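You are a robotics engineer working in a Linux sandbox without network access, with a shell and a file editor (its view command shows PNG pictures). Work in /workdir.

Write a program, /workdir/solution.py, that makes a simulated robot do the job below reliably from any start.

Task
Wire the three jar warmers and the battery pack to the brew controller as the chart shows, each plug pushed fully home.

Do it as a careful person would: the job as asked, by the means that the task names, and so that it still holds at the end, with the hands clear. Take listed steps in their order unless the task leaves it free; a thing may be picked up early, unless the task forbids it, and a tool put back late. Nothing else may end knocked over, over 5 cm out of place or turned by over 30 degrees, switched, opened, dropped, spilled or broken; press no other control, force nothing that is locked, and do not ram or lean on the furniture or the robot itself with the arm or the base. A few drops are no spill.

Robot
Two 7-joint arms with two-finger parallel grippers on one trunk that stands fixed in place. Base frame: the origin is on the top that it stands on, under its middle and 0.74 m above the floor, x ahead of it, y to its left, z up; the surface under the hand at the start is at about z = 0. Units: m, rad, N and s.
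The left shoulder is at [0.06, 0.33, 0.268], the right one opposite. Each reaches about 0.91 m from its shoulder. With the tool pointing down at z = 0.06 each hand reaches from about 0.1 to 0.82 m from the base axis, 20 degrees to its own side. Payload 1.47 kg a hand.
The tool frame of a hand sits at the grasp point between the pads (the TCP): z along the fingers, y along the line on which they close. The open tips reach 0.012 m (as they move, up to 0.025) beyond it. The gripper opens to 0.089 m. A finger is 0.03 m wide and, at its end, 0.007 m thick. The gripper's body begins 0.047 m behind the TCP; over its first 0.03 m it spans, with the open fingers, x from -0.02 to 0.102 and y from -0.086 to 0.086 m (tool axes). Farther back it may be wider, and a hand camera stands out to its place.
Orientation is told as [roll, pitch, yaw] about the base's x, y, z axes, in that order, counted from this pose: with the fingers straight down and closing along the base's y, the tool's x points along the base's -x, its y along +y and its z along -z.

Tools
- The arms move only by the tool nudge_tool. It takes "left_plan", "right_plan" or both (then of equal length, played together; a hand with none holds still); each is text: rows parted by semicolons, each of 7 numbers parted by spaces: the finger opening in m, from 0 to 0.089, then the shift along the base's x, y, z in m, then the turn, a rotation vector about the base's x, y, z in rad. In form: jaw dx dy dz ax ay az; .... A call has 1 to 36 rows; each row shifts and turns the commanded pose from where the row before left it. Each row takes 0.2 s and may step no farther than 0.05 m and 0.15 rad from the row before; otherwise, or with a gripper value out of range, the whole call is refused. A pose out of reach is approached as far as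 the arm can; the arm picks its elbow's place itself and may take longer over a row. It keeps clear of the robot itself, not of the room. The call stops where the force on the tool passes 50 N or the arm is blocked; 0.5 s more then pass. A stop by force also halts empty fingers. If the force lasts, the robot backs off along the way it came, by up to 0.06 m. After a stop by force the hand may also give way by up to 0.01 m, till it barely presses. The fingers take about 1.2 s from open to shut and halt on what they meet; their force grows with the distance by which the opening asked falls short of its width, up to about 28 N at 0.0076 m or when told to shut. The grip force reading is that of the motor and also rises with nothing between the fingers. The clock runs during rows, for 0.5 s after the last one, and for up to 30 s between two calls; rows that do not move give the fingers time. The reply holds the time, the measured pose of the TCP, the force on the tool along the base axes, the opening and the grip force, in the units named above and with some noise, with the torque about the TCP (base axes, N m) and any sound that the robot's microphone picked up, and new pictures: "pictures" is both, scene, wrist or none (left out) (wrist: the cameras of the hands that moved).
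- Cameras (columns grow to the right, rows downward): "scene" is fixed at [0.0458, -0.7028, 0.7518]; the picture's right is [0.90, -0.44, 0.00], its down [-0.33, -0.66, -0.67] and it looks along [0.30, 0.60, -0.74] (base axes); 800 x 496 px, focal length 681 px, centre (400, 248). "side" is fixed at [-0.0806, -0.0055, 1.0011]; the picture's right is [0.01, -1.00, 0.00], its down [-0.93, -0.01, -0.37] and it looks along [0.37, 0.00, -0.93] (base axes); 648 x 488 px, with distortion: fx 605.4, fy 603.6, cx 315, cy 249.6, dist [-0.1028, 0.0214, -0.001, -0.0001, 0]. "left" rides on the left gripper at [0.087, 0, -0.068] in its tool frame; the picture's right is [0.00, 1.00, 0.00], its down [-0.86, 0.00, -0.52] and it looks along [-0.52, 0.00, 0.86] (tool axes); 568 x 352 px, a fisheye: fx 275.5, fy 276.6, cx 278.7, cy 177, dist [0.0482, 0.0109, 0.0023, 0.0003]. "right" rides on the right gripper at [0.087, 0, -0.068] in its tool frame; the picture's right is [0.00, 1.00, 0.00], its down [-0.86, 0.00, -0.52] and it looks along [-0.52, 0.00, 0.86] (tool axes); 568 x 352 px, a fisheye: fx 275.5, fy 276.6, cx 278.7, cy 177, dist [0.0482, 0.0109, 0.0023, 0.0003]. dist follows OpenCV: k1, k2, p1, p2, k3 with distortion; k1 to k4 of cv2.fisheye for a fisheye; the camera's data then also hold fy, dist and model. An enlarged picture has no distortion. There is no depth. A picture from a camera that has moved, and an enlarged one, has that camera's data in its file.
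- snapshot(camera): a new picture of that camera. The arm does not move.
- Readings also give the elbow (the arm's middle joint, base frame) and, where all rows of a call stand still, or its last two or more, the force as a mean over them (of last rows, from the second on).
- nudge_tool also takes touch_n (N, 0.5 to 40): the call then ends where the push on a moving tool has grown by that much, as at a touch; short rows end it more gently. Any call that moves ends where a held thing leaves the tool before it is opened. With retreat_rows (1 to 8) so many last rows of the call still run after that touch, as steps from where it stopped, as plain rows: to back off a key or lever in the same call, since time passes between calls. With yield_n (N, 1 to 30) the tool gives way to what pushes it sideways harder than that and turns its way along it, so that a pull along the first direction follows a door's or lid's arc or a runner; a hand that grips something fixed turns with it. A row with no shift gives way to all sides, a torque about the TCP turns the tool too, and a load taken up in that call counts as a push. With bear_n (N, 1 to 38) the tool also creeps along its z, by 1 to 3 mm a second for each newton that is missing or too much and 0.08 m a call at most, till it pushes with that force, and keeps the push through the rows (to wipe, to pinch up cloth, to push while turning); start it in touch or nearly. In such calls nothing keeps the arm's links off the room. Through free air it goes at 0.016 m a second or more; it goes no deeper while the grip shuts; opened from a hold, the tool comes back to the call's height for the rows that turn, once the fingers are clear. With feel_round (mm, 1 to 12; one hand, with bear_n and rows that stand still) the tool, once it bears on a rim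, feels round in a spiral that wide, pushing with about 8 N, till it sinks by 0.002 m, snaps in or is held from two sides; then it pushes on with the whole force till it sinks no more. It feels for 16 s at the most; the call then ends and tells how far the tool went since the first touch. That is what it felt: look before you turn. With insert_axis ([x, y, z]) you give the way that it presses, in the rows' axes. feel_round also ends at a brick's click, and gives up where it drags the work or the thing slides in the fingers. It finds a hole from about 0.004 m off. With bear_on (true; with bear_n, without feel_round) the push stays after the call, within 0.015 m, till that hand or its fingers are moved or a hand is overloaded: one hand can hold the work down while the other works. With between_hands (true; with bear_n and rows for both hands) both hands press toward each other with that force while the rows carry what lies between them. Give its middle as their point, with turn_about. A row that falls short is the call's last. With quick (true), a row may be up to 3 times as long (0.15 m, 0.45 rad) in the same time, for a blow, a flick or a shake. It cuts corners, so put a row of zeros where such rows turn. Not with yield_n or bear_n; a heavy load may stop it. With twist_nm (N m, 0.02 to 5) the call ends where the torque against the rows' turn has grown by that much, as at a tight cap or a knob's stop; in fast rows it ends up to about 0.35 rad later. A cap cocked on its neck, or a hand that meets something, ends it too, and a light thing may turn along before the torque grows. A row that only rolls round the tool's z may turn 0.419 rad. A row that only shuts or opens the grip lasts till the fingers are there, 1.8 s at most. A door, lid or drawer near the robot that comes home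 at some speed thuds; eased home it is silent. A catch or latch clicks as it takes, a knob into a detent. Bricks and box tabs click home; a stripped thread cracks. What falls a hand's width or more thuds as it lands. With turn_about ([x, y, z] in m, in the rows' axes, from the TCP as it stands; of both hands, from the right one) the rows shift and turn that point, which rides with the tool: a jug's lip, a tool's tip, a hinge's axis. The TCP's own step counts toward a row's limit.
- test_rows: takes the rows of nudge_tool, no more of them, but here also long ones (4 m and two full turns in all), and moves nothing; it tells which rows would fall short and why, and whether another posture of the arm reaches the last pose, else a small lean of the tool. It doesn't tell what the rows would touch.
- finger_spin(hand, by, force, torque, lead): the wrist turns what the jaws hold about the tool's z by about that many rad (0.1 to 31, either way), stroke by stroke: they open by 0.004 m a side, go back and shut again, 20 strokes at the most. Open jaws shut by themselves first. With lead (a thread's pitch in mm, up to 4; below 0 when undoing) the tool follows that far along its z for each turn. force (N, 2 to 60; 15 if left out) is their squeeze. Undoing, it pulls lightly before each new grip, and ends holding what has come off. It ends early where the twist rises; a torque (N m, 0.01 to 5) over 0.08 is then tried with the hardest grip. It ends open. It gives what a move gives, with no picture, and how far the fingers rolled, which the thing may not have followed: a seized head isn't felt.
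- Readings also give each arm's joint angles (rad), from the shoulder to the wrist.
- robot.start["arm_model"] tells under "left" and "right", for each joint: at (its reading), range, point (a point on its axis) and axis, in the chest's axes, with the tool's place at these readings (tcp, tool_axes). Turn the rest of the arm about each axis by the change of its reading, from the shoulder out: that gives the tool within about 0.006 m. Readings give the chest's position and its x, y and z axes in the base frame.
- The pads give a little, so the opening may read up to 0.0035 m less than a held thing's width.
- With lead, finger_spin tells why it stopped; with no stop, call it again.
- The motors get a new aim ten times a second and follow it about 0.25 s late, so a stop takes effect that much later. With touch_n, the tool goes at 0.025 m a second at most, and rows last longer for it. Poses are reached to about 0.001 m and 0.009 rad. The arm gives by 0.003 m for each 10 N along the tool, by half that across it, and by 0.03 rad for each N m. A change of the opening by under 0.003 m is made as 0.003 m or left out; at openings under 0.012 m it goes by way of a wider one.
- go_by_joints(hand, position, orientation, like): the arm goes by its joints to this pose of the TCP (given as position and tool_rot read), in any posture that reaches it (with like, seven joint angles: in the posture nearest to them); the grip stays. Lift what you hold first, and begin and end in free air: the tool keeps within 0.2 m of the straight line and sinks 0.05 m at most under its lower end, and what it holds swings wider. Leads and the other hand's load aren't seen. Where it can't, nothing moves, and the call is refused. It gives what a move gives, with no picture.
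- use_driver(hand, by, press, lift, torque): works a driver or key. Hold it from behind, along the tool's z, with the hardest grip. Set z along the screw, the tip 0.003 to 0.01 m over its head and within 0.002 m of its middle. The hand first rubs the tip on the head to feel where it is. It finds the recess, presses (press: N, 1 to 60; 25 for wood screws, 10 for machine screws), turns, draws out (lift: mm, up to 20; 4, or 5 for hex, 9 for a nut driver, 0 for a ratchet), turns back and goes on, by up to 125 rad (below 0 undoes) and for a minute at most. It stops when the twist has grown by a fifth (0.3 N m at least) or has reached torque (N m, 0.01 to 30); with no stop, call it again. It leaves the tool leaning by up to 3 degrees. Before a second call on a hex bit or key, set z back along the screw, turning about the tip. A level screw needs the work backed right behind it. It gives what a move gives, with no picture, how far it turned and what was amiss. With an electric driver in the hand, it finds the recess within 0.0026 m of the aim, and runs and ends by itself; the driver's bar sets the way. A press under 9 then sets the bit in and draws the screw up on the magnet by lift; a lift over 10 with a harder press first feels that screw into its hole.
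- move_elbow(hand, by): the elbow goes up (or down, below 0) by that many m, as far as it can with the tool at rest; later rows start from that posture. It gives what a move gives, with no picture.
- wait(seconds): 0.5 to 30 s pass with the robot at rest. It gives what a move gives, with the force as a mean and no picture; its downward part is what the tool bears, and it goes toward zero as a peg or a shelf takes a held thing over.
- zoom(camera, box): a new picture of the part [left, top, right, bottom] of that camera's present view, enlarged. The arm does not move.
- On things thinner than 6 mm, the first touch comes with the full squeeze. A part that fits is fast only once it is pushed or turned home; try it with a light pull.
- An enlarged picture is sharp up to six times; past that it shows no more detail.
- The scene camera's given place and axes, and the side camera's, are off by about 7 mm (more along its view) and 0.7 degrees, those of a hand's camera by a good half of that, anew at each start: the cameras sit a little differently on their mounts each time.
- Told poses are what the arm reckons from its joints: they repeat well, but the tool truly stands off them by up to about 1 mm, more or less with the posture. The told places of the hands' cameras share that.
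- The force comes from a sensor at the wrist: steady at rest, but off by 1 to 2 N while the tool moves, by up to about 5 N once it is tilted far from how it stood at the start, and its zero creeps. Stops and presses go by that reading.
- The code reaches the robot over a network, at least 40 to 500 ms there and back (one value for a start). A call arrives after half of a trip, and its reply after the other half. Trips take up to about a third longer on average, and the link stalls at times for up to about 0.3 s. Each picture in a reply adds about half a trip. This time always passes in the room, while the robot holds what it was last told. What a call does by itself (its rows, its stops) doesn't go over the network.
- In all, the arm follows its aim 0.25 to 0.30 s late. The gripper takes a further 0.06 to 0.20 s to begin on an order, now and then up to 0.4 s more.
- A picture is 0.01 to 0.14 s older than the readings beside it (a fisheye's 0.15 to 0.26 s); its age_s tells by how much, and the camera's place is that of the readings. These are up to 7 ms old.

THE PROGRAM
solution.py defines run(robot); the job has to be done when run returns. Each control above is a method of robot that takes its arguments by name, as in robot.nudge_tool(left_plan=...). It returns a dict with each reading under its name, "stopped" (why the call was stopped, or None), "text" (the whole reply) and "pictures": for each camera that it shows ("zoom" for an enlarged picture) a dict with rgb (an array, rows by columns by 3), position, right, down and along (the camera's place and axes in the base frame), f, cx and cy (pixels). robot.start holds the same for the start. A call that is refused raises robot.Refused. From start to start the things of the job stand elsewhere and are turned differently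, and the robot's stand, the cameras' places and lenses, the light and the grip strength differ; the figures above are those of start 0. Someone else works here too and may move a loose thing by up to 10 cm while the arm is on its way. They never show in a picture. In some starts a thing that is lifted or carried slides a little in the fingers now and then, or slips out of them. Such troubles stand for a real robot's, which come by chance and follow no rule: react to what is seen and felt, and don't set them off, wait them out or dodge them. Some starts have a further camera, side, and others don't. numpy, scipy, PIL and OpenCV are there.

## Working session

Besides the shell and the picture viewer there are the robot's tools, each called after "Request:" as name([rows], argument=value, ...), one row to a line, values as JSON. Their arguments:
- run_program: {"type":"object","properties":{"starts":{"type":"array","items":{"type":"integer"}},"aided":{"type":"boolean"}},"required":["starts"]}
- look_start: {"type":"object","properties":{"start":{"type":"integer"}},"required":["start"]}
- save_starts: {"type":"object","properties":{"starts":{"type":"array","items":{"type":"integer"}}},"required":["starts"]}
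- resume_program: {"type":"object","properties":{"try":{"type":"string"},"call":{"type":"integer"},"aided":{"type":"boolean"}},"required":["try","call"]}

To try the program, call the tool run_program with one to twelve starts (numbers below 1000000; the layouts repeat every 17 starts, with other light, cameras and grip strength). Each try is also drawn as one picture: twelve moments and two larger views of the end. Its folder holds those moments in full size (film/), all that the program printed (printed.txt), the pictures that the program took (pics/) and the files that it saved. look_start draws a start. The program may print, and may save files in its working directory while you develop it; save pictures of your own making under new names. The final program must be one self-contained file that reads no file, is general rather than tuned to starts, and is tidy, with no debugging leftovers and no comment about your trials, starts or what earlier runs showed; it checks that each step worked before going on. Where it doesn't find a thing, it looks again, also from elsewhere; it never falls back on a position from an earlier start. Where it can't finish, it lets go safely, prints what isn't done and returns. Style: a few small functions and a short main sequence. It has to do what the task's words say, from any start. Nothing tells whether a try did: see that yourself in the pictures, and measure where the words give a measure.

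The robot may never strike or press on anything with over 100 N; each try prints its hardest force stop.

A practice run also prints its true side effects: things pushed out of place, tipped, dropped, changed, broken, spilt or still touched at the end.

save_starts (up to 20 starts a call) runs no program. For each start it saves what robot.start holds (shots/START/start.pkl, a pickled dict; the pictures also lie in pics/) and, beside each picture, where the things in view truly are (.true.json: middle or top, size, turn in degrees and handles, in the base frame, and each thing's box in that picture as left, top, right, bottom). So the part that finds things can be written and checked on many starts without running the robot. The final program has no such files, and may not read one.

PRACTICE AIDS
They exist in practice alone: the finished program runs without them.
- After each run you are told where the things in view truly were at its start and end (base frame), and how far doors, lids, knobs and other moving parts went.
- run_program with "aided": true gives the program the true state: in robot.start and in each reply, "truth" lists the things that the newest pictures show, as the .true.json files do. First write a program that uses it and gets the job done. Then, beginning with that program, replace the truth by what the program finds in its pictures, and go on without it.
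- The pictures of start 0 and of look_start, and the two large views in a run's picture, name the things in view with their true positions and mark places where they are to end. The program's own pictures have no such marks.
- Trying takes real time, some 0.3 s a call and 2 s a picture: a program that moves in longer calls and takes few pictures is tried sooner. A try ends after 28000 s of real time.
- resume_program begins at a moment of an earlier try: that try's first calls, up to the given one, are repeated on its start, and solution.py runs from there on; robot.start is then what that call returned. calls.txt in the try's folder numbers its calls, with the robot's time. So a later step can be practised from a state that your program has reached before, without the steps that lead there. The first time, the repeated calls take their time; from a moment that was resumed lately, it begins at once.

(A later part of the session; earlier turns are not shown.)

```bash
cd /workdir && ls && wc -l src/*.py dev/*.py
```

```text
__pycache__
dev
old
pics
runs
shots
solution.py
src
start0
   222 src/a_core.py
   111 src/b_calib.py
   112 src/c_devices.py
    64 src/d_chart.py
   122 src/e_plugs.py
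    35 src/f_survey.py
   146 src/g_room.py
    88 src/h_pick.py
   113 src/i_hang.py
   226 src/j_plug.py
    59 src/z_main.py
    34 dev/dbg.py
    88 dev/dry.py
    24 dev/e1.py
    25 dev/e10.py
    23 dev/e11.py
    20 dev/e12.py
    15 dev/e13.py
    17 dev/e14.py
    54 dev/e15.py
    45 dev/e2.py
    30 dev/e3.py
    18 dev/e4.py
    18 dev/e5.py
    15 dev/e6.py
    32 dev/e7.py
    33 dev/e8.py
    13 dev/e9.py
    20 dev/fake.py
    18 dev/k1.py
    29 dev/kin.py
    10 dev/lg.py
    61 dev/lib0.py
    18 dev/mont.py
    40 dev/off.py
    11 dev/picof.py
    11 dev/pics.py
    29 dev/pl.py
    15 dev/pl2.py
    32 dev/state.py
    11 dev/sum.py
    18 dev/t1.py
    19 dev/t10.py
    12 dev/t11.py
    15 dev/t12.py
    13 dev/t13.py
    10 dev/t14.py
    10 dev/t15.py
    13 dev/t2.py
    29 dev/t3.py
    14 dev/t4.py
    10 dev/t5.py
    28 dev/t6.py
    14 dev/t7.py
    20 dev/t8.py
     8 dev/t9.py
    28 dev/tools.py
    15 dev/top.py
    39 dev/two.py
    30 dev/wh.py
    18 dev/wh2.py
  2470 total
```

```bash
cd /workdir && cat src/a_core.py src/g_room.py src/z_main.py
```

```text
"""Wire the jar warmers and the battery pack to the brew controller as the chart shows."""
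import functools
from dataclasses import dataclass

import cv2
import numpy as np
from scipy.ndimage import binary_fill_holes, map_coordinates, median_filter
from scipy.optimize import least_squares
from scipy.spatial.distance import cdist
from scipy.spatial.transform import Rotation

UP = np.array([0.0, 0.0, 1.0])
TOOL_DOWN = np.diag([-1.0, 1.0, -1.0])
SHOULDER = np.array([0.06, 0.33, 0.268])
CAMERA_IN_TOOL = np.array([0.087, 0.0, -0.068])
CAMERA_PITCH = 0.545          # angle between the fingers and the hand camera's axis
OPEN = 0.089
ELBOW_UP = [0.1, -0.7, 0, 2.3, 0, 1.55, -1.45]        # the usual posture, with the wrist free to turn either way
WRIST_OVER = [0.3, 0.1, 0.6, 2.75, -2.7, -0.2, 1.6]   # the posture for reaching down close to the shoulder


class Trouble(Exception):
    """A step did not work."""


class Stuck(Exception):
    """The job cannot be finished."""


def unit(v):
    return v / np.linalg.norm(v, axis=-1, keepdims=True)


def turn(vector):
    return Rotation.from_rotvec(vector).as_matrix()


def heading(angle):
    return np.array([np.cos(angle), np.sin(angle), 0.0])


def wrap(angle):
    return (angle + np.pi) % (2 * np.pi) - np.pi


def attitude(angles):
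    """Tool axes for [roll, pitch, yaw]."""
    return Rotation.from_euler("xyz", angles).as_matrix() @ TOOL_DOWN


# ---------------------------------------------------------------- cameras

class View:
    """A picture with its camera model, corrected by the camera's mount (turn, shift) and colour gain."""

    def __init__(self, picture, mount=np.zeros(6), gain=np.ones(3)):
        self.picture = picture
        self.rgb = np.float32(picture["rgb"] * gain)
        told = np.column_stack([picture["right"], picture["down"], picture["along"]])
        told = Rotation.from_matrix(told).as_matrix()
        self.axes = told @ turn(mount[:3])
        self.origin = np.asarray(picture["position"]) + told @ mount[3:]
        self.focal = np.array([picture["f"], picture.get("fy", picture["f"])])
        self.centre = np.array([picture["cx"], picture["cy"]]) - 0.5
        self.fisheye = picture["dist"] if picture.get("model") == "fisheye" else None

    def _stretch(self, angle):
        return 1 + sum(k * angle ** (2 * i + 2) for i, k in enumerate(self.fisheye))

    def pixels(self, points):
        local = (np.asarray(points) - self.origin) @ self.axes
        if self.fisheye is None:
            flat = local[..., :2] / np.maximum(local[..., 2:], 1e-4)
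        else:
            radius = np.linalg.norm(local[..., :2], axis=-1, keepdims=True) + 1e-12
            angle = np.arctan2(radius, local[..., 2:])
            flat = local[..., :2] / radius * angle * self._stretch(angle)
        return flat * self.focal + self.centre

    def rays(self, pixels):
        flat = (np.asarray(pixels, float) - self.centre) / self.focal
        depth = np.ones_like(flat[..., :1])
        if self.fisheye is not None:
            radius = angle = np.linalg.norm(flat, axis=-1, keepdims=True) + 1e-12
            for _ in range(8):
                angle = radius / self._stretch(angle)
            flat, depth = flat / radius * np.sin(angle), np.cos(angle)
        return unit(np.concatenate([flat, depth], -1)) @ self.axes.T

    def sample(self, points):
        """The colours at which a grid of points appears; black outside the picture."""
        at = np.clip(self.pixels(points), -9, 9999).astype(np.float32)
        return cv2.remap(self.rgb, at[..., 0], at[..., 1], cv2.INTER_LINEAR)


# ---------------------------------------------------------------- arms

class Hand:
    """One arm, with its last readings and the plug that it holds (in the tool frame)."""

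    def __init__(self, robot, name):
        self.robot, self.name = robot, name
        self.side = 1 if name == "left" else -1
        self.mount, self.gain = np.zeros(6), np.ones(3)
        self.lens = View(robot.start["pictures"][name])
        self.angles, self.held, self.other = np.zeros(3), None, None
        self.read(robot.start)
        self.jaw = min(self.width, OPEN)

    def read(self, reply):
        self.position = np.array(reply[self.name + "_position"])
        self.angles = self.angles + wrap(np.array(reply[self.name + "_tool_rot"]) - self.angles)
        self.width = reply[self.name + "_gripper_width"]
        self.load = np.array([reply[self.name + "_contact_force"], reply[self.name + "_wrist_torque"]])

    def go(self, position=None, angles=None, jaw=None, **options):
        return move([(self, position, angles, jaw)], **options)

    def fits(self, held):
        return abs(self.width - BODY[held.colour][held.quarters()]) < 0.003

    def grip(self, held):
        """Shut the fingers on a plug that is to sit in them as `held`."""
        self.go(jaw=0)
        if not self.fits(held):
            raise Trouble(f"the {self.name} hand missed a {held.colour} plug")
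        self.held = held

    def release(self, gap):
        self.held = None
        self.go(jaw=min(self.width + gap, OPEN))

    def can_reach(self, *poses):
        """Whether the arm can go through these poses from where it is."""
        rows, path = [], [(self.position, self.angles), *poses]
        for start, end in zip(path, path[1:]):
            rows += rows_between(start, end, self.jaw, 4 + int(abs(end[1] - start[1]).max() * 2), eased=False)
        return "short" not in self.robot.test_rows(**{self.name + "_plan": "; ".join(rows)})["text"]

    def unfold(self, position, angles, like):
        """Go to a pose by the joints, in the posture nearest to `like`."""
        reply = self.robot.go_by_joints(hand=self.name, position=position.tolist(), orientation=angles.tolist(), like=like)
        self.angles = angles
        self.read(reply)

    def rest(self):
        self.unfold(*waiting(self), ELBOW_UP)

    def look(self, point=None, field=0.62):
        """An enlarged picture round a point, field rad to each side."""
        axes = attitude(self.angles)
        right, down, along = (axes @ turn([0, -CAMERA_PITCH, 0]) @ turn(UP * np.pi / 2)).T
        lens = View(self.lens.picture | dict(position=self.position + axes @ CAMERA_IN_TOOL, right=right, down=down,
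                                             along=along), self.mount)
        height, width = lens.rgb.shape[:2]
        half = min(field * lens.focal[0], height / 2)
        x, y = np.clip(lens.centre if point is None else lens.pixels(point), half, [width - half, height - half])
        box = [int(x - half), int(y - half), int(x + half), int(y + half)]
        return View(self.robot.zoom(camera=self.name, box=box)["pictures"]["zoom"], self.mount, self.gain)


def waiting(hand):
    return np.array([0.33, 0.4 * hand.side, 0.36]), UP * hand.side * np.pi / 2


def pose_for(held, plug):
    """The tool pose at which a plug that sits in the tool as `held` stands as `plug`."""
    axes = plug.axes @ held.axes.T
    return plug.front - axes @ held.front, Rotation.from_matrix(axes @ TOOL_DOWN).as_euler("xyz")


def wrist(hand, pose):
    """Where the wrist is for a pose, from the shoulder, mirrored to the left side."""
    return (pose[0] - 0.25 * attitude(pose[1])[:, 2]) * [1, hand.side, 1] - SHOULDER


def rows_between(start, end, jaw, count, eased=True):
    """Rows from one pose to another, easing in and out so that a hanging plug stays still."""
    share = np.linspace(0, 1, count + 1)
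    if eased and count > 3:
        share = share - np.sin(2 * np.pi * share) / (2 * np.pi)
    places, angles = (a + np.outer(share, b - a) for a, b in zip(start, end))
    turns = Rotation.from_euler("xyz", angles)
    rows = np.hstack([np.diff(places, axis=0), (turns[1:] * turns[:-1].inv()).as_rotvec()])
    return [" ".join(f"{v:.5f}" for v in (jaw, *row)) for row in rows]


def move(goals, seconds=0.0, **options):
    """Take hands together to their goals (hand, position, angles, jaw); None keeps a value."""
    goals = [(hand, hand.position if p is None else np.array(p, float),
              hand.angles if a is None else np.array(a, float), hand.jaw if j is None else j)
             for hand, p, a, j in goals]
    hands = goals[0][0], goals[0][0].other
    need = max(max(np.linalg.norm(p - hand.position) / 0.024, abs(a - hand.angles).sum() / 0.07)
               for hand, p, a, _ in goals)
    count = int(np.ceil(max(need, seconds / 0.2, 1)))
    plans = {hand.name + "_plan": rows_between((hand.position, hand.angles), (p, a), j, count, eased=not options)
             for hand, p, a, j in goals}
    for first in range(0, count, 36):
        reply = hands[0].robot.nudge_tool(
            **{key: "; ".join(rows[first:first + 36]) for key, rows in plans.items()}, **options)
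        if reply["stopped"]:
            break
    for hand, _, a, j in goals:
        hand.angles, hand.jaw = (hand.angles + a) / 2, j
    for hand in hands:
        hand.read(reply)
    for hand in hands:
        if hand.held and not hand.fits(hand.held):
            hand.held = None
            raise Trouble(f"a plug slipped out of the {hand.name} hand")
    for hand, p, a, _ in goals:
        if not options and max(np.linalg.norm(hand.position - p), 0.1 * abs(hand.angles - a).max()) > 0.01:
            raise Trouble(f"the {hand.name} hand fell short of its goal ({reply['stopped']})")
    return reply


def camera_over(eye, target, yaw):
    """The tool pose that puts the hand camera at eye, tipped toward target in the plane of that yaw."""
    sight = np.asarray(target, float) - eye
    angles = np.array([0, CAMERA_PITCH - np.arctan2(sight @ heading(yaw), -sight[2]), yaw])
    return eye - attitude(angles) @ CAMERA_IN_TOOL, angles


# ---------------------------------------------------------------- room for the hand

TIP = np.array([0.015, 0, 0.025])     # a corner of the nearly shut fingers in the tool frame
LEAN = 0.73                           # between the fingers and a plug that is held for plugging in
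HULL = np.array([(x, y * side, z, radius) for side in (1, -1) for x, y, z, radius in (     # balls that cover the hand
    (-11.5, 11, 21, 3.5), (11.5, 11, 21, 3.5), (-8, 14.5, 9, 7), (8, 14.5, 9, 7), (-8, 14.5, -3, 7), (8, 14.5, -3, 7),
    (0, 20, -22, 15), (0, 46, -40, 14), (4, 27, -75, 30), (0, 15, -120, 40), (0, 0, -180, 45), (0, 0, -250, 55),
    (89, 0, -80, 21), (62, 0, -102, 12), (-40, 0, -100, 20))]) / 1000
ROBOT_POSTS = [(0, 0, 0.055, 0.11), (0.055, 0, 0.035, 0.11), (-0.03, 0, 0.04, 0.5), (0.06, 0.33, 0.13, 0.4),
               (0.06, -0.33, 0.13, 0.4)]


def post(point, radius, top):
    return (*point[:2], radius, top)


def plug_post(socket):
    return post(socket, 0.008, socket[2] + 0.045)


def fixed_posts(warmers):
    """Upright posts (x, y, radius, top) that cover the robot's feet, the jars and the chart leaning behind them."""
    posts = list(ROBOT_POSTS)
    for warmer in warmers:
        posts.append(post(warmer.spot(0, 72), 0.031, 0.105))
        posts += [post(warmer.spot(right, 172 + 0.45 * top), 0.02, top / 1000 + 0.015)
                  for right in range(-100, 101, 20) for top in range(0, 271, 30)]
    return posts


def hull(pose):
    return pose[0] + HULL[:, :3] @ attitude(pose[1]).T


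def clearance(pose, posts):
    """How near the hand comes to the posts."""
    balls, posts = hull(pose), np.array(posts)
    beside = np.linalg.norm(balls[:, None, :2] - posts[:, :2], axis=2) - posts[:, 2]
    return (np.hypot(np.maximum(beside, 0), np.maximum(balls[:, 2:] - posts[:, 3], 0)) - HULL[:, 3:]).min()


def withdraw(room, hand):
    """Go to the waiting place by way of the point that leaves most room to the posts and the other hand.

    Where there is room, the fingers first point straight down, so that a cord can slip off them."""
    if not hand.other.held:
        hand.go(hand.position + UP * 0.02, hand.angles * UP, seconds=2)
    others, start, end = hull((hand.other.position, hand.other.angles)), (hand.position, hand.angles), waiting(hand)

    def merit(via):
        poses = [[a + (b - a) * share for a, b in zip(*leg)] for leg in ((start, via), (via, end))
                 for share in np.linspace(0.2, 1, 7)]
        gaps = [min(clearance(pose, room.posts) * 2, (cdist(hull(pose), others) - HULL[:, 3] - HULL[:, 3:]).min())
                for pose in poses]
        return min(*gaps, 0.07) - 0.02 * np.linalg.norm(via[0] - start[0]) - max(np.linalg.norm(wrist(hand, via)) - 0.62, 0)

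    vias = [(hand.position + [x, y * hand.side, max(z - hand.position[2], 0)], hand.angles)
            for x in (-0.06, -0.02, 0.03) for y in (-0.04, 0, 0.05, 0.1, 0.16) for z in (0.26, 0.34)]
    reply = hand.go(*max(vias, key=merit), seconds=3)
    hand.go(*end)
    return reply


def grip(colour, lean, front, quarters=0):
    """A plug in the tool frame, its tip leaning toward the camera and the fingers on its sides or faces."""
    return Plug(colour, front, turn([0, lean, 0]) @ turn(UP * (quarters - 1) * np.pi / 2))


def plugging_grip(colour, quarters=0):
    """The grip that leaves the front of a plug standing out past the fingertips."""
    return grip(colour, LEAN, TIP * [0.33, 1, 1] + turn([0, LEAN, 0]) @ UP * 0.0106, quarters)


def upright(held, socket, yaw):
    """The tool pose at which a held plug stands home in a socket."""
    angles = np.array([0, -np.arctan2(*held.axes[::2, 2]), yaw])
    return socket - attitude(angles) @ held.front, angles


# ---------------------------------------------------------------- the order of work

@dataclass(eq=False)
class Wire:
    name: str
    colour: str
    sockets: tuple
    facing: float

    def covers(self, socket):
        """Whether the cord is likely to hang over a socket in the row of the warmers."""
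        places = (np.array(self.sockets) - socket) @ heading(self.facing + np.pi / 2)
        return self.colour != "white" and places.min() < 0.02 and places.max() > -0.02


@dataclass
class Step:
    """How one plug goes in: where, by which hand, at which yaw, and whether the fingers are on its faces."""
    socket: np.ndarray
    hand: Hand
    yaw: float
    quarters: int


def planner(hands, wires, posts):
    """A function that ranks the ways to go on after some wires are done: (cost of all the rest, wire, steps)."""

    @functools.cache
    def options(wire, end, hand):
        """For each swing of the hand: its cost to the arm, and the room to fixed things and to each socket's plug."""
        swings = np.radians(np.arange(0, 271, 90) if wire.colour == "white" else np.arange(-40, 91, 5))
        poses = [upright(plugging_grip(wire.colour), wire.sockets[end], wire.facing + hand.side * s) for s in swings]
        wrists = np.array([wrist(hand, pose) for pose in poses])
        free = swings - np.arctan2(wrists[:, 1], wrists[:, 0])
        stretch = np.linalg.norm(wrists, axis=1)
        costs = (abs(swings) / 2 + 2 * np.maximum(1.1 - free, 0) + 20 * np.maximum(0.65 - free, 0)
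                 + 50 * np.maximum(free - 6.1, 0) + 300 * np.maximum(abs(stretch - 0.435) - 0.195, 0))
        rooms = {(other, k): np.array([clearance(pose, [plug_post(socket)]) for pose in poses])
                 for other in wires for k, socket in enumerate(other.sockets)}
        return swings, costs, np.array([clearance(pose, posts) for pose in poses]), rooms

    def best_step(wire, end, hand, plugged, first):
        swings, costs, room, rooms = options(wire, end, hand)
        room = np.min([room] + [rooms[key] for key in plugged], 0)
        costs = costs + 1000 * np.maximum(0.002 - room, 0) + 30 * np.maximum(0.015 - room, 0)
        costs += 99 * (first & (0.45 < swings) & (swings < 3))
        swing = swings[costs.argmin()]
        quarters = round(swing / (np.pi / 2)) % 2 if wire.colour == "white" else 0
        return costs.min(), Step(wire.sockets[end], hand, wire.facing + hand.side * swing, quarters)

    @functools.cache
    def ranking(done):
        plugged, ranked = [(wire, end) for wire in done for end in (0, 1)], []
        for wire in (wire for wire in wires if wire not in done):
            rest = ranking(done | {wire})
            later = rest[0][0] + 3 * (wire.colour == "white") if rest else 0
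            later += sum(other.covers(wire.sockets[0]) for other in done) ** 1.5
            for end in (0, 1):
                for first, second in (hands, hands[::-1]):
                    costs, steps = zip(best_step(wire, end, first, plugged, True),
                                       best_step(wire, 1 - end, second, plugged + [(wire, end)], False))
                    ranked.append((sum(costs) + later + 1.5 * end, wire, steps))
        return sorted(ranked, key=lambda option: option[0])

    return ranking


# ---------------------------------------------------------------- the job

def list_wires(hands, views, devices):
    """The seven wires, each with its two sockets."""
    controller, battery, *warmers = devices
    row = controller.sockets["red", 1] - controller.sockets["white", 0]
    facing = np.arctan2(-row[0], row[1])
    wires = [Wire(f"{colour} lead {n}", colour, (warmer.sockets[colour, 0], controller.sockets[colour, n]), facing)
             for colour, warmer, n in study_chart(hands, views, controller, warmers)]
    return wires + [Wire("power lead", "white", (battery.sockets["white", 0], controller.sockets["white", 0]), facing)]


def look_round(hands):
    """Find the devices and read the chart, from other places if need be."""
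    for middle in (-0.07, -0.03, -0.11):
        try:
            move([(hand, np.append(hand.position[:2], 0.37), None, None) for hand in hands])
            for hand in hands:
                hand.rest()
            views = survey(hands, middle)
            devices = find_devices(views)
            return Room(hands, devices), list_wires(hands, views, devices)
        except Trouble as trouble:
            print(trouble)
    raise Stuck("the devices or the chart could not be made out")


def wire_up(room, wires):
    """Lay the wires in the order that leaves the hands most room; returns those that are done."""
    ranking, done = planner(room.hands, wires, list(room.posts)), frozenset()
    for _ in range(len(wires) + 12):
        try:
            for hand in room.hands:
                hand.rest()
            if len(done) == len(wires):
                break
            done |= {lay_wire(room, ranking(done))}
        except (Trouble, Stuck, room.hands[0].robot.Refused) as trouble:
            print('TROUBLE2', trouble, room.hands[0].robot.n); room.hands[0].robot.snapshot(camera='scene')
            empty_hands(room)
            if isinstance(trouble, Stuck):
                break
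    return done


def run(robot):
    left, right = Hand(robot, "left"), Hand(robot, "right")
    left.other, right.other = right, left
    try:
        room, wires = look_round([left, right])
    except (Stuck, robot.Refused) as trouble:
        print(f"Nothing is wired: {trouble}")
        return
    keep('survey',dict(mounts=[h.mount for h in room.hands],gains=[h.gain for h in room.hands],devices=[(d.origin,d.facing,d.sockets) for d in room.devices]))
    done = wire_up(room, wires)
    missing = [wire.name for wire in wires if wire not in done]
    print("Not done: " + ", ".join(missing) if missing else "All seven leads are plugged in.")
```

```bash
cd /workdir && cat src/j_plug.py src/h_pick.py src/i_hang.py
```

```text
# ---------------------------------------------------------------- plugging in

def tip(hand):
    """Where the tip of a held plug is."""
    return hand.held.carried(hand.position, attitude(hand.angles)).along(PIN[hand.held.colour])


def tip_at(hand, point, angles):
    """The pose that puts the tip of a held plug at a point."""
    return point - attitude(angles) @ hand.held.along(PIN[hand.held.colour]), angles


def push(hand, zero, snapped, limit):
    """Push a plug down in short steps, giving way to side loads and to its slant.

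    True if it snapped in and does not spring back, as it would with a cord caught under it."""
    for _ in range(18):
        force, torque = hand.load - zero
        slant = (torque - np.cross(tip(hand) - hand.position, force)) @ attitude(hand.angles)[:, 1]
        print('  pushed', tip(hand) - HOME[0], force, slant, hand.angles[1], snapped)
        swing = np.clip(0.2 * (slant - np.clip(slant, -0.07, 0.07)), -0.025, 0.025)
        swing *= not snapped and abs(hand.angles[1] + swing + LEAN) < 0.17
        missing = (22 if snapped else limit) - force[2]
        if missing < 0 and abs(swing) < 0.008:
            break
        shift = force * [0.00027, 0.00027, 0] - UP * min(0.0008 * (missing > 0) + missing * 0.0002, 0.0025)
        snapped |= "snap" in hand.go(*tip_at(hand, tip(hand) + shift, hand.angles + [0, swing, 0]), seconds=0.4)["text"]
    deepest = hand.position[2]
    for _ in range(3):
        hand.go(hand.position + (hand.load - zero)[0] * [0.00025, 0.00025, 0.00028], touch_n=40)
    print('  eased', tip(hand) - HOME[0], (hand.load - zero)[0], (hand.position[2] - deepest) * 1000)
    return snapped and hand.position[2] - deepest < 0.00045


HOME = [0]


def ways_in(room, step):
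    """Places on the device in front of a socket from which a plug can slide up to it, under the cords that hang there."""
    position, angles = over_socket(step, PIN[step.hand.held.colour])
    posts = [post for post in room.posts if np.linalg.norm(post[:2] - step.socket[:2]) > 0.001]
    shifts = [room.devices[0].spot(right, -front) - room.devices[0].origin
              for right, front in ((0, 27), (13, 20), (-13, 20), (0, 13), (-13, 27), (13, 27))]
    gaps = [min(clearance((position + shift * share, angles), posts) for share in (-0.3, 0.3, 0.7, 1)) for shift in shifts]
    return [shift for shift, gap in zip(shifts, gaps) if gap >= min(max(gaps), 0.001)]


def touch_down(hand, point, angles):
    """Lower the tip of a held plug slowly toward a point, until it meets something."""
    return hand.go(*tip_at(hand, point, angles), seconds=(tip(hand) - point)[2] / 0.006, touch_n=7)


def find_hole(hand, hole, way, angles, reach):
    """Touch down beside a socket, slide over to it and feel for it: the level of its rim, and whether the plug snapped in."""
    touch_down(hand, hole + way - UP * 0.009, angles)
    hole = np.append(hole[:2], tip(hand)[2])
    print('  level', tip(hand) - HOME[0])
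    for share, seconds in ((1, 0), (-0.3, 2), (0, 0.8)):
        hand.go(*tip_at(hand, hole + way * share + UP * 0.003, angles), seconds=seconds)
    reply = touch_down(hand, hole - UP * (PIN[hand.held.colour] + 0.002), angles)
    print('  touched', tip(hand) - HOME[0])
    if tip(hand)[2] > hole[2] - 0.0025:
        reply = hand.go(seconds=1, bear_n=12, feel_round=reach, insert_axis=[0, 0, -1])
        print('  felt', tip(hand) - HOME[0], hand.angles, bool(reply["stopped"]))
        if "snap" not in reply["text"]:
            reply = hand.go(*tip_at(hand, tip(hand), angles), seconds=1, touch_n=25)
    return hole[2], "snap" in reply["text"]


def press_home(room, step):
    """Bring a held plug to its socket, feel it in and push it home; after a miss it comes in another way."""
    hand, pin, ways = step.hand, PIN[step.hand.held.colour], ways_in(room, step)
    hole, angles = step.socket.copy(), over_socket(step, 0)[1]
    HOME[0] = step.socket
    carry(step, ways[0])
    for attempt in range(6):
        way = ways[attempt % len(ways)]
        hand.go(*tip_at(hand, np.append((hole + way)[:2], tip(hand)[2]), angles), seconds=1)
        note_grip(hand, 'hover', step.socket + way)
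        zero = hand.load
        rim, snapped = find_hole(hand, hole, way, angles, min(6 + 3 * attempt, 12))
        if tip(hand)[2] < rim - 0.0015:
            home = push(hand, zero, snapped, 30 if attempt < 2 else 37) and tip(hand)[2] < rim - pin + 0.001
            note_grip(hand, 'pressed' if home else 'jammed', step.socket)
            if home:
                return hand.held, hand.position, hand.angles
            hole[:2], angles[1] = tip(hand)[:2], hand.angles[1]
        hand.go(hand.position + UP * 0.04, seconds=2, touch_n=40)
    hand.go(hand.position + UP * 0.06, touch_n=10)
    hand.held = None
    raise Trouble("a plug would not go home")


def over_socket(step, height):
    position, angles = upright(step.hand.held, step.socket, step.yaw)
    return position + UP * height, angles


def carry(step, shift):
    """Bring a plug down beside its socket; if the other hand holds the other end, it keeps the cord above."""
    hand, holder, swing = step.hand, step.hand.other, min(abs(step.yaw), 0.5)
    position, angles = over_socket(step, PIN[hand.held.colour] + 0.012)
    if holder.held:
        offset = [0.05, 0.04 + 0.02 * swing, -0.05 - 0.015 * swing] if np.cos(step.yaw) > -0.7 else [0, 0.11, -0.09]
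        above = step.socket + np.multiply(offset, [1, holder.side, 1])
        for height in (0.155, 0):
            move([(hand, position + shift + UP * height, angles, None), (holder, *holding(holder, above + UP * height), None)],
                 seconds=3)
    else:
        if abs(step.yaw - hand.angles[2]) > 2.5:
            hand.go(np.append(position[:2], hand.position[2] - 0.02), [0, 0.3, step.yaw], seconds=4)
        hand.go(position + shift + UP * 0.085, angles, seconds=4)
        hand.go(position + shift, angles, seconds=2)


def unplug(hand, held, position, angles):
    """Take a plug out again, in the grip in which it went in."""
    hand.go(position + UP * 0.22, angles, BODY[held.colour][held.quarters()] + 0.01)
    hand.go(position + UP * 0.05, angles, seconds=2)
    hand.go(position, angles, seconds=2, touch_n=10)
    hand.grip(held)
    hand.go(position + UP * 0.04, angles, seconds=3, touch_n=40)
    hand.go([0.3, position[1], 0.45], angles * UP, touch_n=12)


def ready(hand):
    """Whether a hand holds its plug in the grip for plugging in."""
    return hand.held.axes[2, 2] > np.cos(LEAN) - 0.01


def get_ready(steps):
    """Give each hand a plug in the grip for plugging in, with the first one below."""
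    first = steps[0]
    while True:
        lower, upper = sorted(steps, key=lambda step: step.hand.position[2] if step.hand.held else 0)
        if not lower.hand.held:
            catch(lower.hand, lower.quarters)
        elif not ready(lower.hand):
            let_go(lower.hand)
        elif not ready(upper.hand) or upper is first or abs(lower.hand.angles[2] - first.yaw) > 2:
            change_places(lower.hand, first.yaw * (upper is first and ready(upper.hand) and abs(first.yaw) > 1))
        else:
            return


def get_clear(room):
    """Take the empty hands to their waiting places, and a held plug up from the devices."""
    for hand in sorted(room.hands, key=lambda hand: bool(hand.held)):
        try:
            if not hand.held:
                let_go(hand)
                withdraw(room, hand)
                hand.rest()
            elif hand.position[2] < 0.15:
                hand.go(hand.position + UP * 0.05, seconds=2)
        except (Trouble, hand.robot.Refused) as trouble:
            print(trouble)


def connect(room, steps):
    """Plug in both ends of the lead that a hand holds, going back a stage after each setback."""
    seated, setbacks = [], 0
    while len(seated) < 2:
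        try:
            if seated and not steps[1].hand.held:
                unplug(steps[0].hand, *seated[0])
                seated.clear()
            if not seated:
                get_ready(steps)
            step = steps[len(seated)]
            seated.append(press_home(room, step))
            room.posts.append(plug_post(step.socket))
            let_go(step.hand)
            if "pop" in withdraw(room, step.hand)["text"]:
                seated.pop()
                raise Trouble("a plug was pulled out again")
        except Trouble as trouble:
            print('TROUBLE', trouble, room.hands[0].robot.n); room.hands[0].robot.snapshot(camera='scene')
            setbacks += 1
            get_clear(room)
            if len(seated) == 1 and setbacks > 8:
                steps[1].hand.held = None
                raise Stuck("a lead is in at one end only")
            if not seated and (setbacks > 3 or not any(hand.held for hand in room.hands)):
                raise Trouble("the lead has to be taken up anew")


def empty_hands(room):
    """Lay down what the hands hold and take them to their waiting places."""
    lower, upper = sorted(room.hands, key=lambda hand: hand.position[2])
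    if upper.held:
        lower.held = None
    get_clear(room)
    for hand in room.hands:
        if hand.held:
            try:
                lay_down(room, hand)
            except Trouble as trouble:
                print(trouble)
                hand.held = None
                get_clear(room)


def lay_wire(room, options):
    """Take up a lead and lay the wire of its colour that suits the hand that took it."""
    colour = min(options, key=lambda option: option[0] + 3 * room.misses[option[1].colour])[1].colour
    room.misses[colour] += 1
    picker = pick(room, colour)
    room.misses[colour] = 0
    _, wire, steps = min((option for option in options if option[1].colour == colour),
                         key=lambda option: option[0] + 2 * (option[2][0].hand is not picker))
    print('WIRE',wire.name,[(s.hand.name,round(np.degrees(s.yaw)),s.quarters) for s in steps],'picker',picker.name,'call',picker.robot.n)
    connect(room, steps)
    return wire


class Room:
    """The hands, the devices, the posts that the hands keep clear of, and what has been tried in picking leads up."""

    def __init__(self, hands, devices):
        self.hands, self.devices = hands, devices
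        self.posts = fixed_posts(devices[2:])
        self.middle = devices[0].origin[1] - 0.02
        self.tried, self.misses = [], dict.fromkeys(BODY, 0)


# ---------------------------------------------------------------- picking a lead up

def pick_pose(hand, plug, tilt):
    """The pose for gripping a lying plug with the hand tilted back over its cord, and the plug in that grip."""
    held = grip(plug.colour, np.pi / 2 - tilt, np.zeros(3))
    held.front = TIP * UP + held.axes @ [0, plug.front[2] - 0.0015 - TIP[0] * abs(np.sin(tilt)), 0.015 * (1 - tilt)]
    position, angles = pose_for(held, plug)
    stop = np.arctan2(*wrist(hand, (position, angles))[1::-1])
    angles[2] = hand.side * (stop + (hand.side * angles[2] - stop) % (2 * np.pi))
    return (position, angles), held


def finger_room(view, plug):
    """The share of bare table where the fingers come down beside a lying plug."""
    half = BODY[plug.colour][0] / 2
    across, back = np.meshgrid(np.outer([1, -1], np.linspace(0.005, 0.018, 12) + half), np.linspace(-0.036, 0, 24))
    points = plug.front + across[..., None] * plug.axes[:, 0] + back[..., None] * plug.axes[:, 2]
    return np.mean(coloured(view.sample(points), "wood") > 0)


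def pick_options(room, hand, colour):
    """The ways for a hand to take a lead that it sees: (merit, hand, plug, tilt). Ways tried before count less."""
    view, options = hand.look(), []
    for plug, uncovered in lying_plugs(view, colour, room.devices):
        for tilt in (0.75, 0.6, 0.45, 0.26, 0.05, -0.15, -0.35):
            pose, _ = pick_pose(hand, plug, tilt)
            gap, stretch = clearance(pose, room.posts), np.linalg.norm(wrist(hand, pose))
            tried = sum(1 + (tilt == other) for front, other in room.tried if np.linalg.norm(front - plug.front) < 0.015)
            if gap > 0.002 and stretch < 0.64:
                merit = uncovered + 3 * finger_room(view, plug) + min(gap, 0.03) * 30 + min(tilt, 2.25 - 4 * tilt) - 0.7 * tried
                options.append((merit - 25 * max(0.27 - stretch, 0) - abs(stretch - 0.4), hand, plug, tilt))
    return options


def find_lead(room, colour):
    """The best way to take a lead of a colour: (hand, plug, tilt). The table is searched from several places."""
    for x, y, z in ((0.31, 0.28, 0.45), (0.2, 0.2, 0.4), (0.45, 0.3, 0.4)):
        eyes = [np.array([x, room.middle + y * hand.side, z]) for hand in room.hands]
        move([(hand, *camera_over(eye, eye * [1, 1, 0], hand.side * np.pi / 2), OPEN) for hand, eye in zip(room.hands, eyes)])
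        options = [option for hand in room.hands for option in pick_options(room, hand, colour)]
        if options:
            return max(options, key=lambda option: option[0])[1:]
    raise Trouble(f"no {colour} lead was found within reach")


def pick(room, colour):
    """Take a lead by one plug, after a close look, and lift it clear of the table."""
    hand, plug, tilt = find_lead(room, colour)
    room.tried.append((plug.front, tilt))
    hand.other.go(*waiting(hand.other))
    position, angles = pick_pose(hand, plug, tilt)[0]
    above = position + UP * 0.15, np.array([0, max(tilt, 0), angles[2]])
    cramped = not hand.can_reach(above, (position + UP * 0.07, angles), (position, angles))
    if cramped:
        hand.unfold(above[0] + UP * 0.05, above[1], WRIST_OVER)
    hand.go(*above)
    again = [p for p, _ in lying_plugs(hand.look(plug.front), colour, room.devices)
             if np.linalg.norm(p.front - plug.front) < 0.008]
    if not again:
        raise Trouble("the lead has moved")
    (position, angles), held = pick_pose(hand, again[0], tilt)
    print('PICK', hand.name, colour, position, angles, np.linalg.norm(wrist(hand, (position, angles))).round(3), clearance((position, angles), room.posts).round(3), cramped, (again[0].front-plug.front)*1000)
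    angles = hand.angles + wrap(angles - hand.angles)
    hand.go(position + UP * 0.07, angles, BODY[colour][0] + 0.013)
    hand.go(position + UP * 0.016, angles, seconds=1)
    if hand.go(position, angles, seconds=1, touch_n=8)["stopped"]:
        raise Trouble("the fingers met something on the way down")
    hand.grip(held)
    hand.go(position + UP * 0.08, seconds=1.5)
    hand.go([max(position[0], 0.24), position[1], 0.5 - 0.08 * cramped], seconds=4.2)
    if cramped:
        lay_down(room, hand)
        raise Trouble("a lead lay close to the shoulder and was moved out")
    return hand


def lay_down(room, hand):
    """Lay the lead that hangs from a hand on the table at that hand's side."""
    spot, angles = room.devices[0].spot(20 - 270 * hand.side, 150) * [1, 1, 0], np.array([0, 0.3, hand.side * np.pi / 2])
    hand.go(spot + [0, 0.08 * hand.side, 0.4], angles, seconds=4.2)
    hand.go(spot + [0, 0.08 * hand.side, 0.25], seconds=2)
    hand.go(spot + UP * 0.06, seconds=3)
    hand.go(spot + UP * 0.035, seconds=1, touch_n=6)
    let_go(hand)
    hand.go(spot + UP * 0.28)
    hand.rest()


# ---------------------------------------------------------------- changing the grip

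HANG = np.array([0.33, 0, 0.23])      # where a free plug is to hang
LIFT = 0.07                           # takes a hanging plug out of the way, to see what is behind it


def changed(view, before):
    """Above 0 where a view shows something that was not there before; light and shade count for little."""
    pixels = np.dstack(np.meshgrid(*map(np.arange, view.rgb.shape[1::-1]))).astype(np.float32)
    new, old = (np.log(blur(rgb, 0.8) + 20) for rgb in (view.rgb, before.sample(view.origin + view.rays(pixels) * 0.35)))
    fine_new, fine_old = (grey(image) - blur(grey(image), 4) for image in (new, old))
    shift = peak(cv2.matchTemplate(fine_old[95:-95, 95:-95], fine_new[100:-100, 100:-100], cv2.TM_CCOEFF_NORMED))[1] - 5
    old = cv2.remap(old, pixels + np.float32(shift), None, cv2.INTER_CUBIC)
    old += cv2.resize(median_filter((new - old)[4::8, 4::8], (3, 25, 1)), new.shape[1::-1])
    allowed = 0.08 + 0.7 * np.linalg.norm(np.gradient(old, axis=(0, 1)), axis=0)
    votes = np.clip(2 * (abs(new - old) / allowed).max(-1) - 2, -1, 1)
    votes = cv2.morphologyEx(cv2.GaussianBlur(votes, (0, 0), 1.2, sigmaY=2.5), cv2.MORPH_CLOSE, np.ones((15, 5)))
    return np.where(binary_fill_holes(votes > 0), abs(votes), votes)


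def hanging_plug(views, shapes, colour, near):
    """The lowest plug that hangs near a point, with the share of its outline that fits."""
    span = np.arange(-0.07, 0.071, 0.002)
    points = near + np.stack(np.meshgrid(span, span, span), -1).reshape(-1, 3)
    score = -0.03 * points[:, 2]
    for view, shape in zip(views, shapes):
        distance = edge_distance(view, shape)
        for rise in (-0.007, 0.007):
            depth = -map_coordinates(distance, view.pixels(points + UP * rise).T[::-1], order=1)
            depth *= np.linalg.norm(points - view.origin, axis=1)
            score += (np.minimum(depth, 0.005) - np.maximum(depth - 0.011, 0)) / 2
    guess = Plug(colour, points[score > score.max() - 0.0003].mean(0) - UP * 0.014, TOOL_DOWN @ turn(UP * np.pi / 2))
    return fit_plug(views, shapes, guess, np.array([0.01, 0.01, 0.01, 0.3, 0.3, 10]),
                    (0, 0.5, 1) if colour != "white" else np.arange(8) * np.pi / 8)


def holding(hand, point, turned=False):
    """The pose from which the lead's other plug hangs at a point; turned gives that plug most of a quarter turn."""
    angles = np.array([0, 0.52, hand.side * 2.85] if turned else [0, 1.05, hand.side * np.pi / 2])
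    plug = hand.held.carried(np.zeros(3), attitude(angles))
    half_bend = np.arccos(plug.axes[2, 2]) / 2
    sag = 0.058 * (heading(angles[2]) * np.sin(half_bend) - UP * np.cos(half_bend)) - UP * 0.279
    return point - plug.along(-0.037) - sag, angles


def sight_plug(catcher, holder, turned):
    """The plug that hangs below the holder, from two places; what is behind it is seen first."""
    near = HANG + UP * 0.014
    poses = [camera_over(near - heading(yaw) * 0.18 + UP * 0.125, near, yaw)
             for yaw in (-0.6 * catcher.side, 0.2 * catcher.side)]
    holder.go(*holding(holder, HANG + UP * LIFT, turned), seconds=4.2)
    backs, views = [], []
    for pose in poses:
        catcher.go(*pose, OPEN)
        backs.append(catcher.look(near, 0.42))
    holder.go(*holding(holder, HANG, turned), seconds=2)
    holder.go(seconds=5)
    for pose in poses[::-1]:
        catcher.go(*pose)
        views.append(catcher.look(near, 0.42))
    plug, fit = hanging_plug(views, list(map(changed, views, backs[::-1])), holder.held.colour, near)
    note_catch(catcher, plug, fit)
    if fit < 0.5:
        raise Trouble("the hanging plug was not seen clearly")
    return plug


def catch(catcher, quarters):
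    """Grip the plug that hangs from the other hand, on its sides (quarters 0) or faces (1), ready for plugging in."""
    holder, colour = catcher.other, catcher.other.held.colour
    grips = [plugging_grip(colour, q) for q in range(4) if colour != "white" or q % 2 == quarters]
    likely = colour == "white" and not quarters and not ready(holder)
    for turned in (likely, not likely):
        plug = sight_plug(catcher, holder, turned)
        held = min(grips, key=lambda option: abs(pose_for(option, plug)[1][2] - 0.35 * catcher.side))
        position, angles = pose_for(held, plug)
        print('ANGLES', angles)
        if abs(angles[2] - 0.4 * catcher.side) < 1:
            catcher.go(position - heading(angles[2]) * 0.04, angles, 0.045)
            catcher.go(position, angles, seconds=1.2)
            catcher.grip(held)
            note_grip(catcher, 'caught')
            return
    raise Trouble("the hanging plug is turned away")


def on_circle(hand, rise, yaw):
    """The pose in which a hand holds its end of the taut cord on an upright circle: rise 0 at its foot, pi at its top."""
    stages = [0, np.pi / 2, np.pi]
    angles = np.array([0, np.interp(rise, stages, [-LEAN, 0.2, 1.05]), np.interp(rise, stages, [yaw, yaw, hand.side * np.pi / 2])])
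    end = HANG + UP * 0.205 + 0.108 * np.array([0, hand.side * np.sin(rise), -np.cos(rise)])
    return end - hand.held.carried(np.zeros(3), attitude(angles)).along(-0.077), angles


def change_places(rising, yaw):
    """With a plug in each hand, bring the lower hand on top; the other comes down to a yaw."""
    sinking, old_yaw = rising.other, rising.angles[2] * (abs(rising.angles[2]) > 2)
    for rise in np.linspace(0, np.pi, 5):
        goals = [(rising, *on_circle(rising, rise, old_yaw), None), (sinking, *on_circle(sinking, np.pi - rise, yaw), None)]
        if move(goals, touch_n=12)["stopped"]:
            raise Trouble("the cord has caught on a hand")


def let_go(hand):
    """Open the fingers and draw them back: by a little among the devices, wide in free air."""
    if hand.position[2] < 0.15:
        hand.release(0.006)
        hand.go(hand.position + UP * 0.05, seconds=1.2)
    else:
        hand.release(0.037)
        hand.go(hand.position - attitude(hand.angles)[:, 2] * 0.06, seconds=1.5)
```

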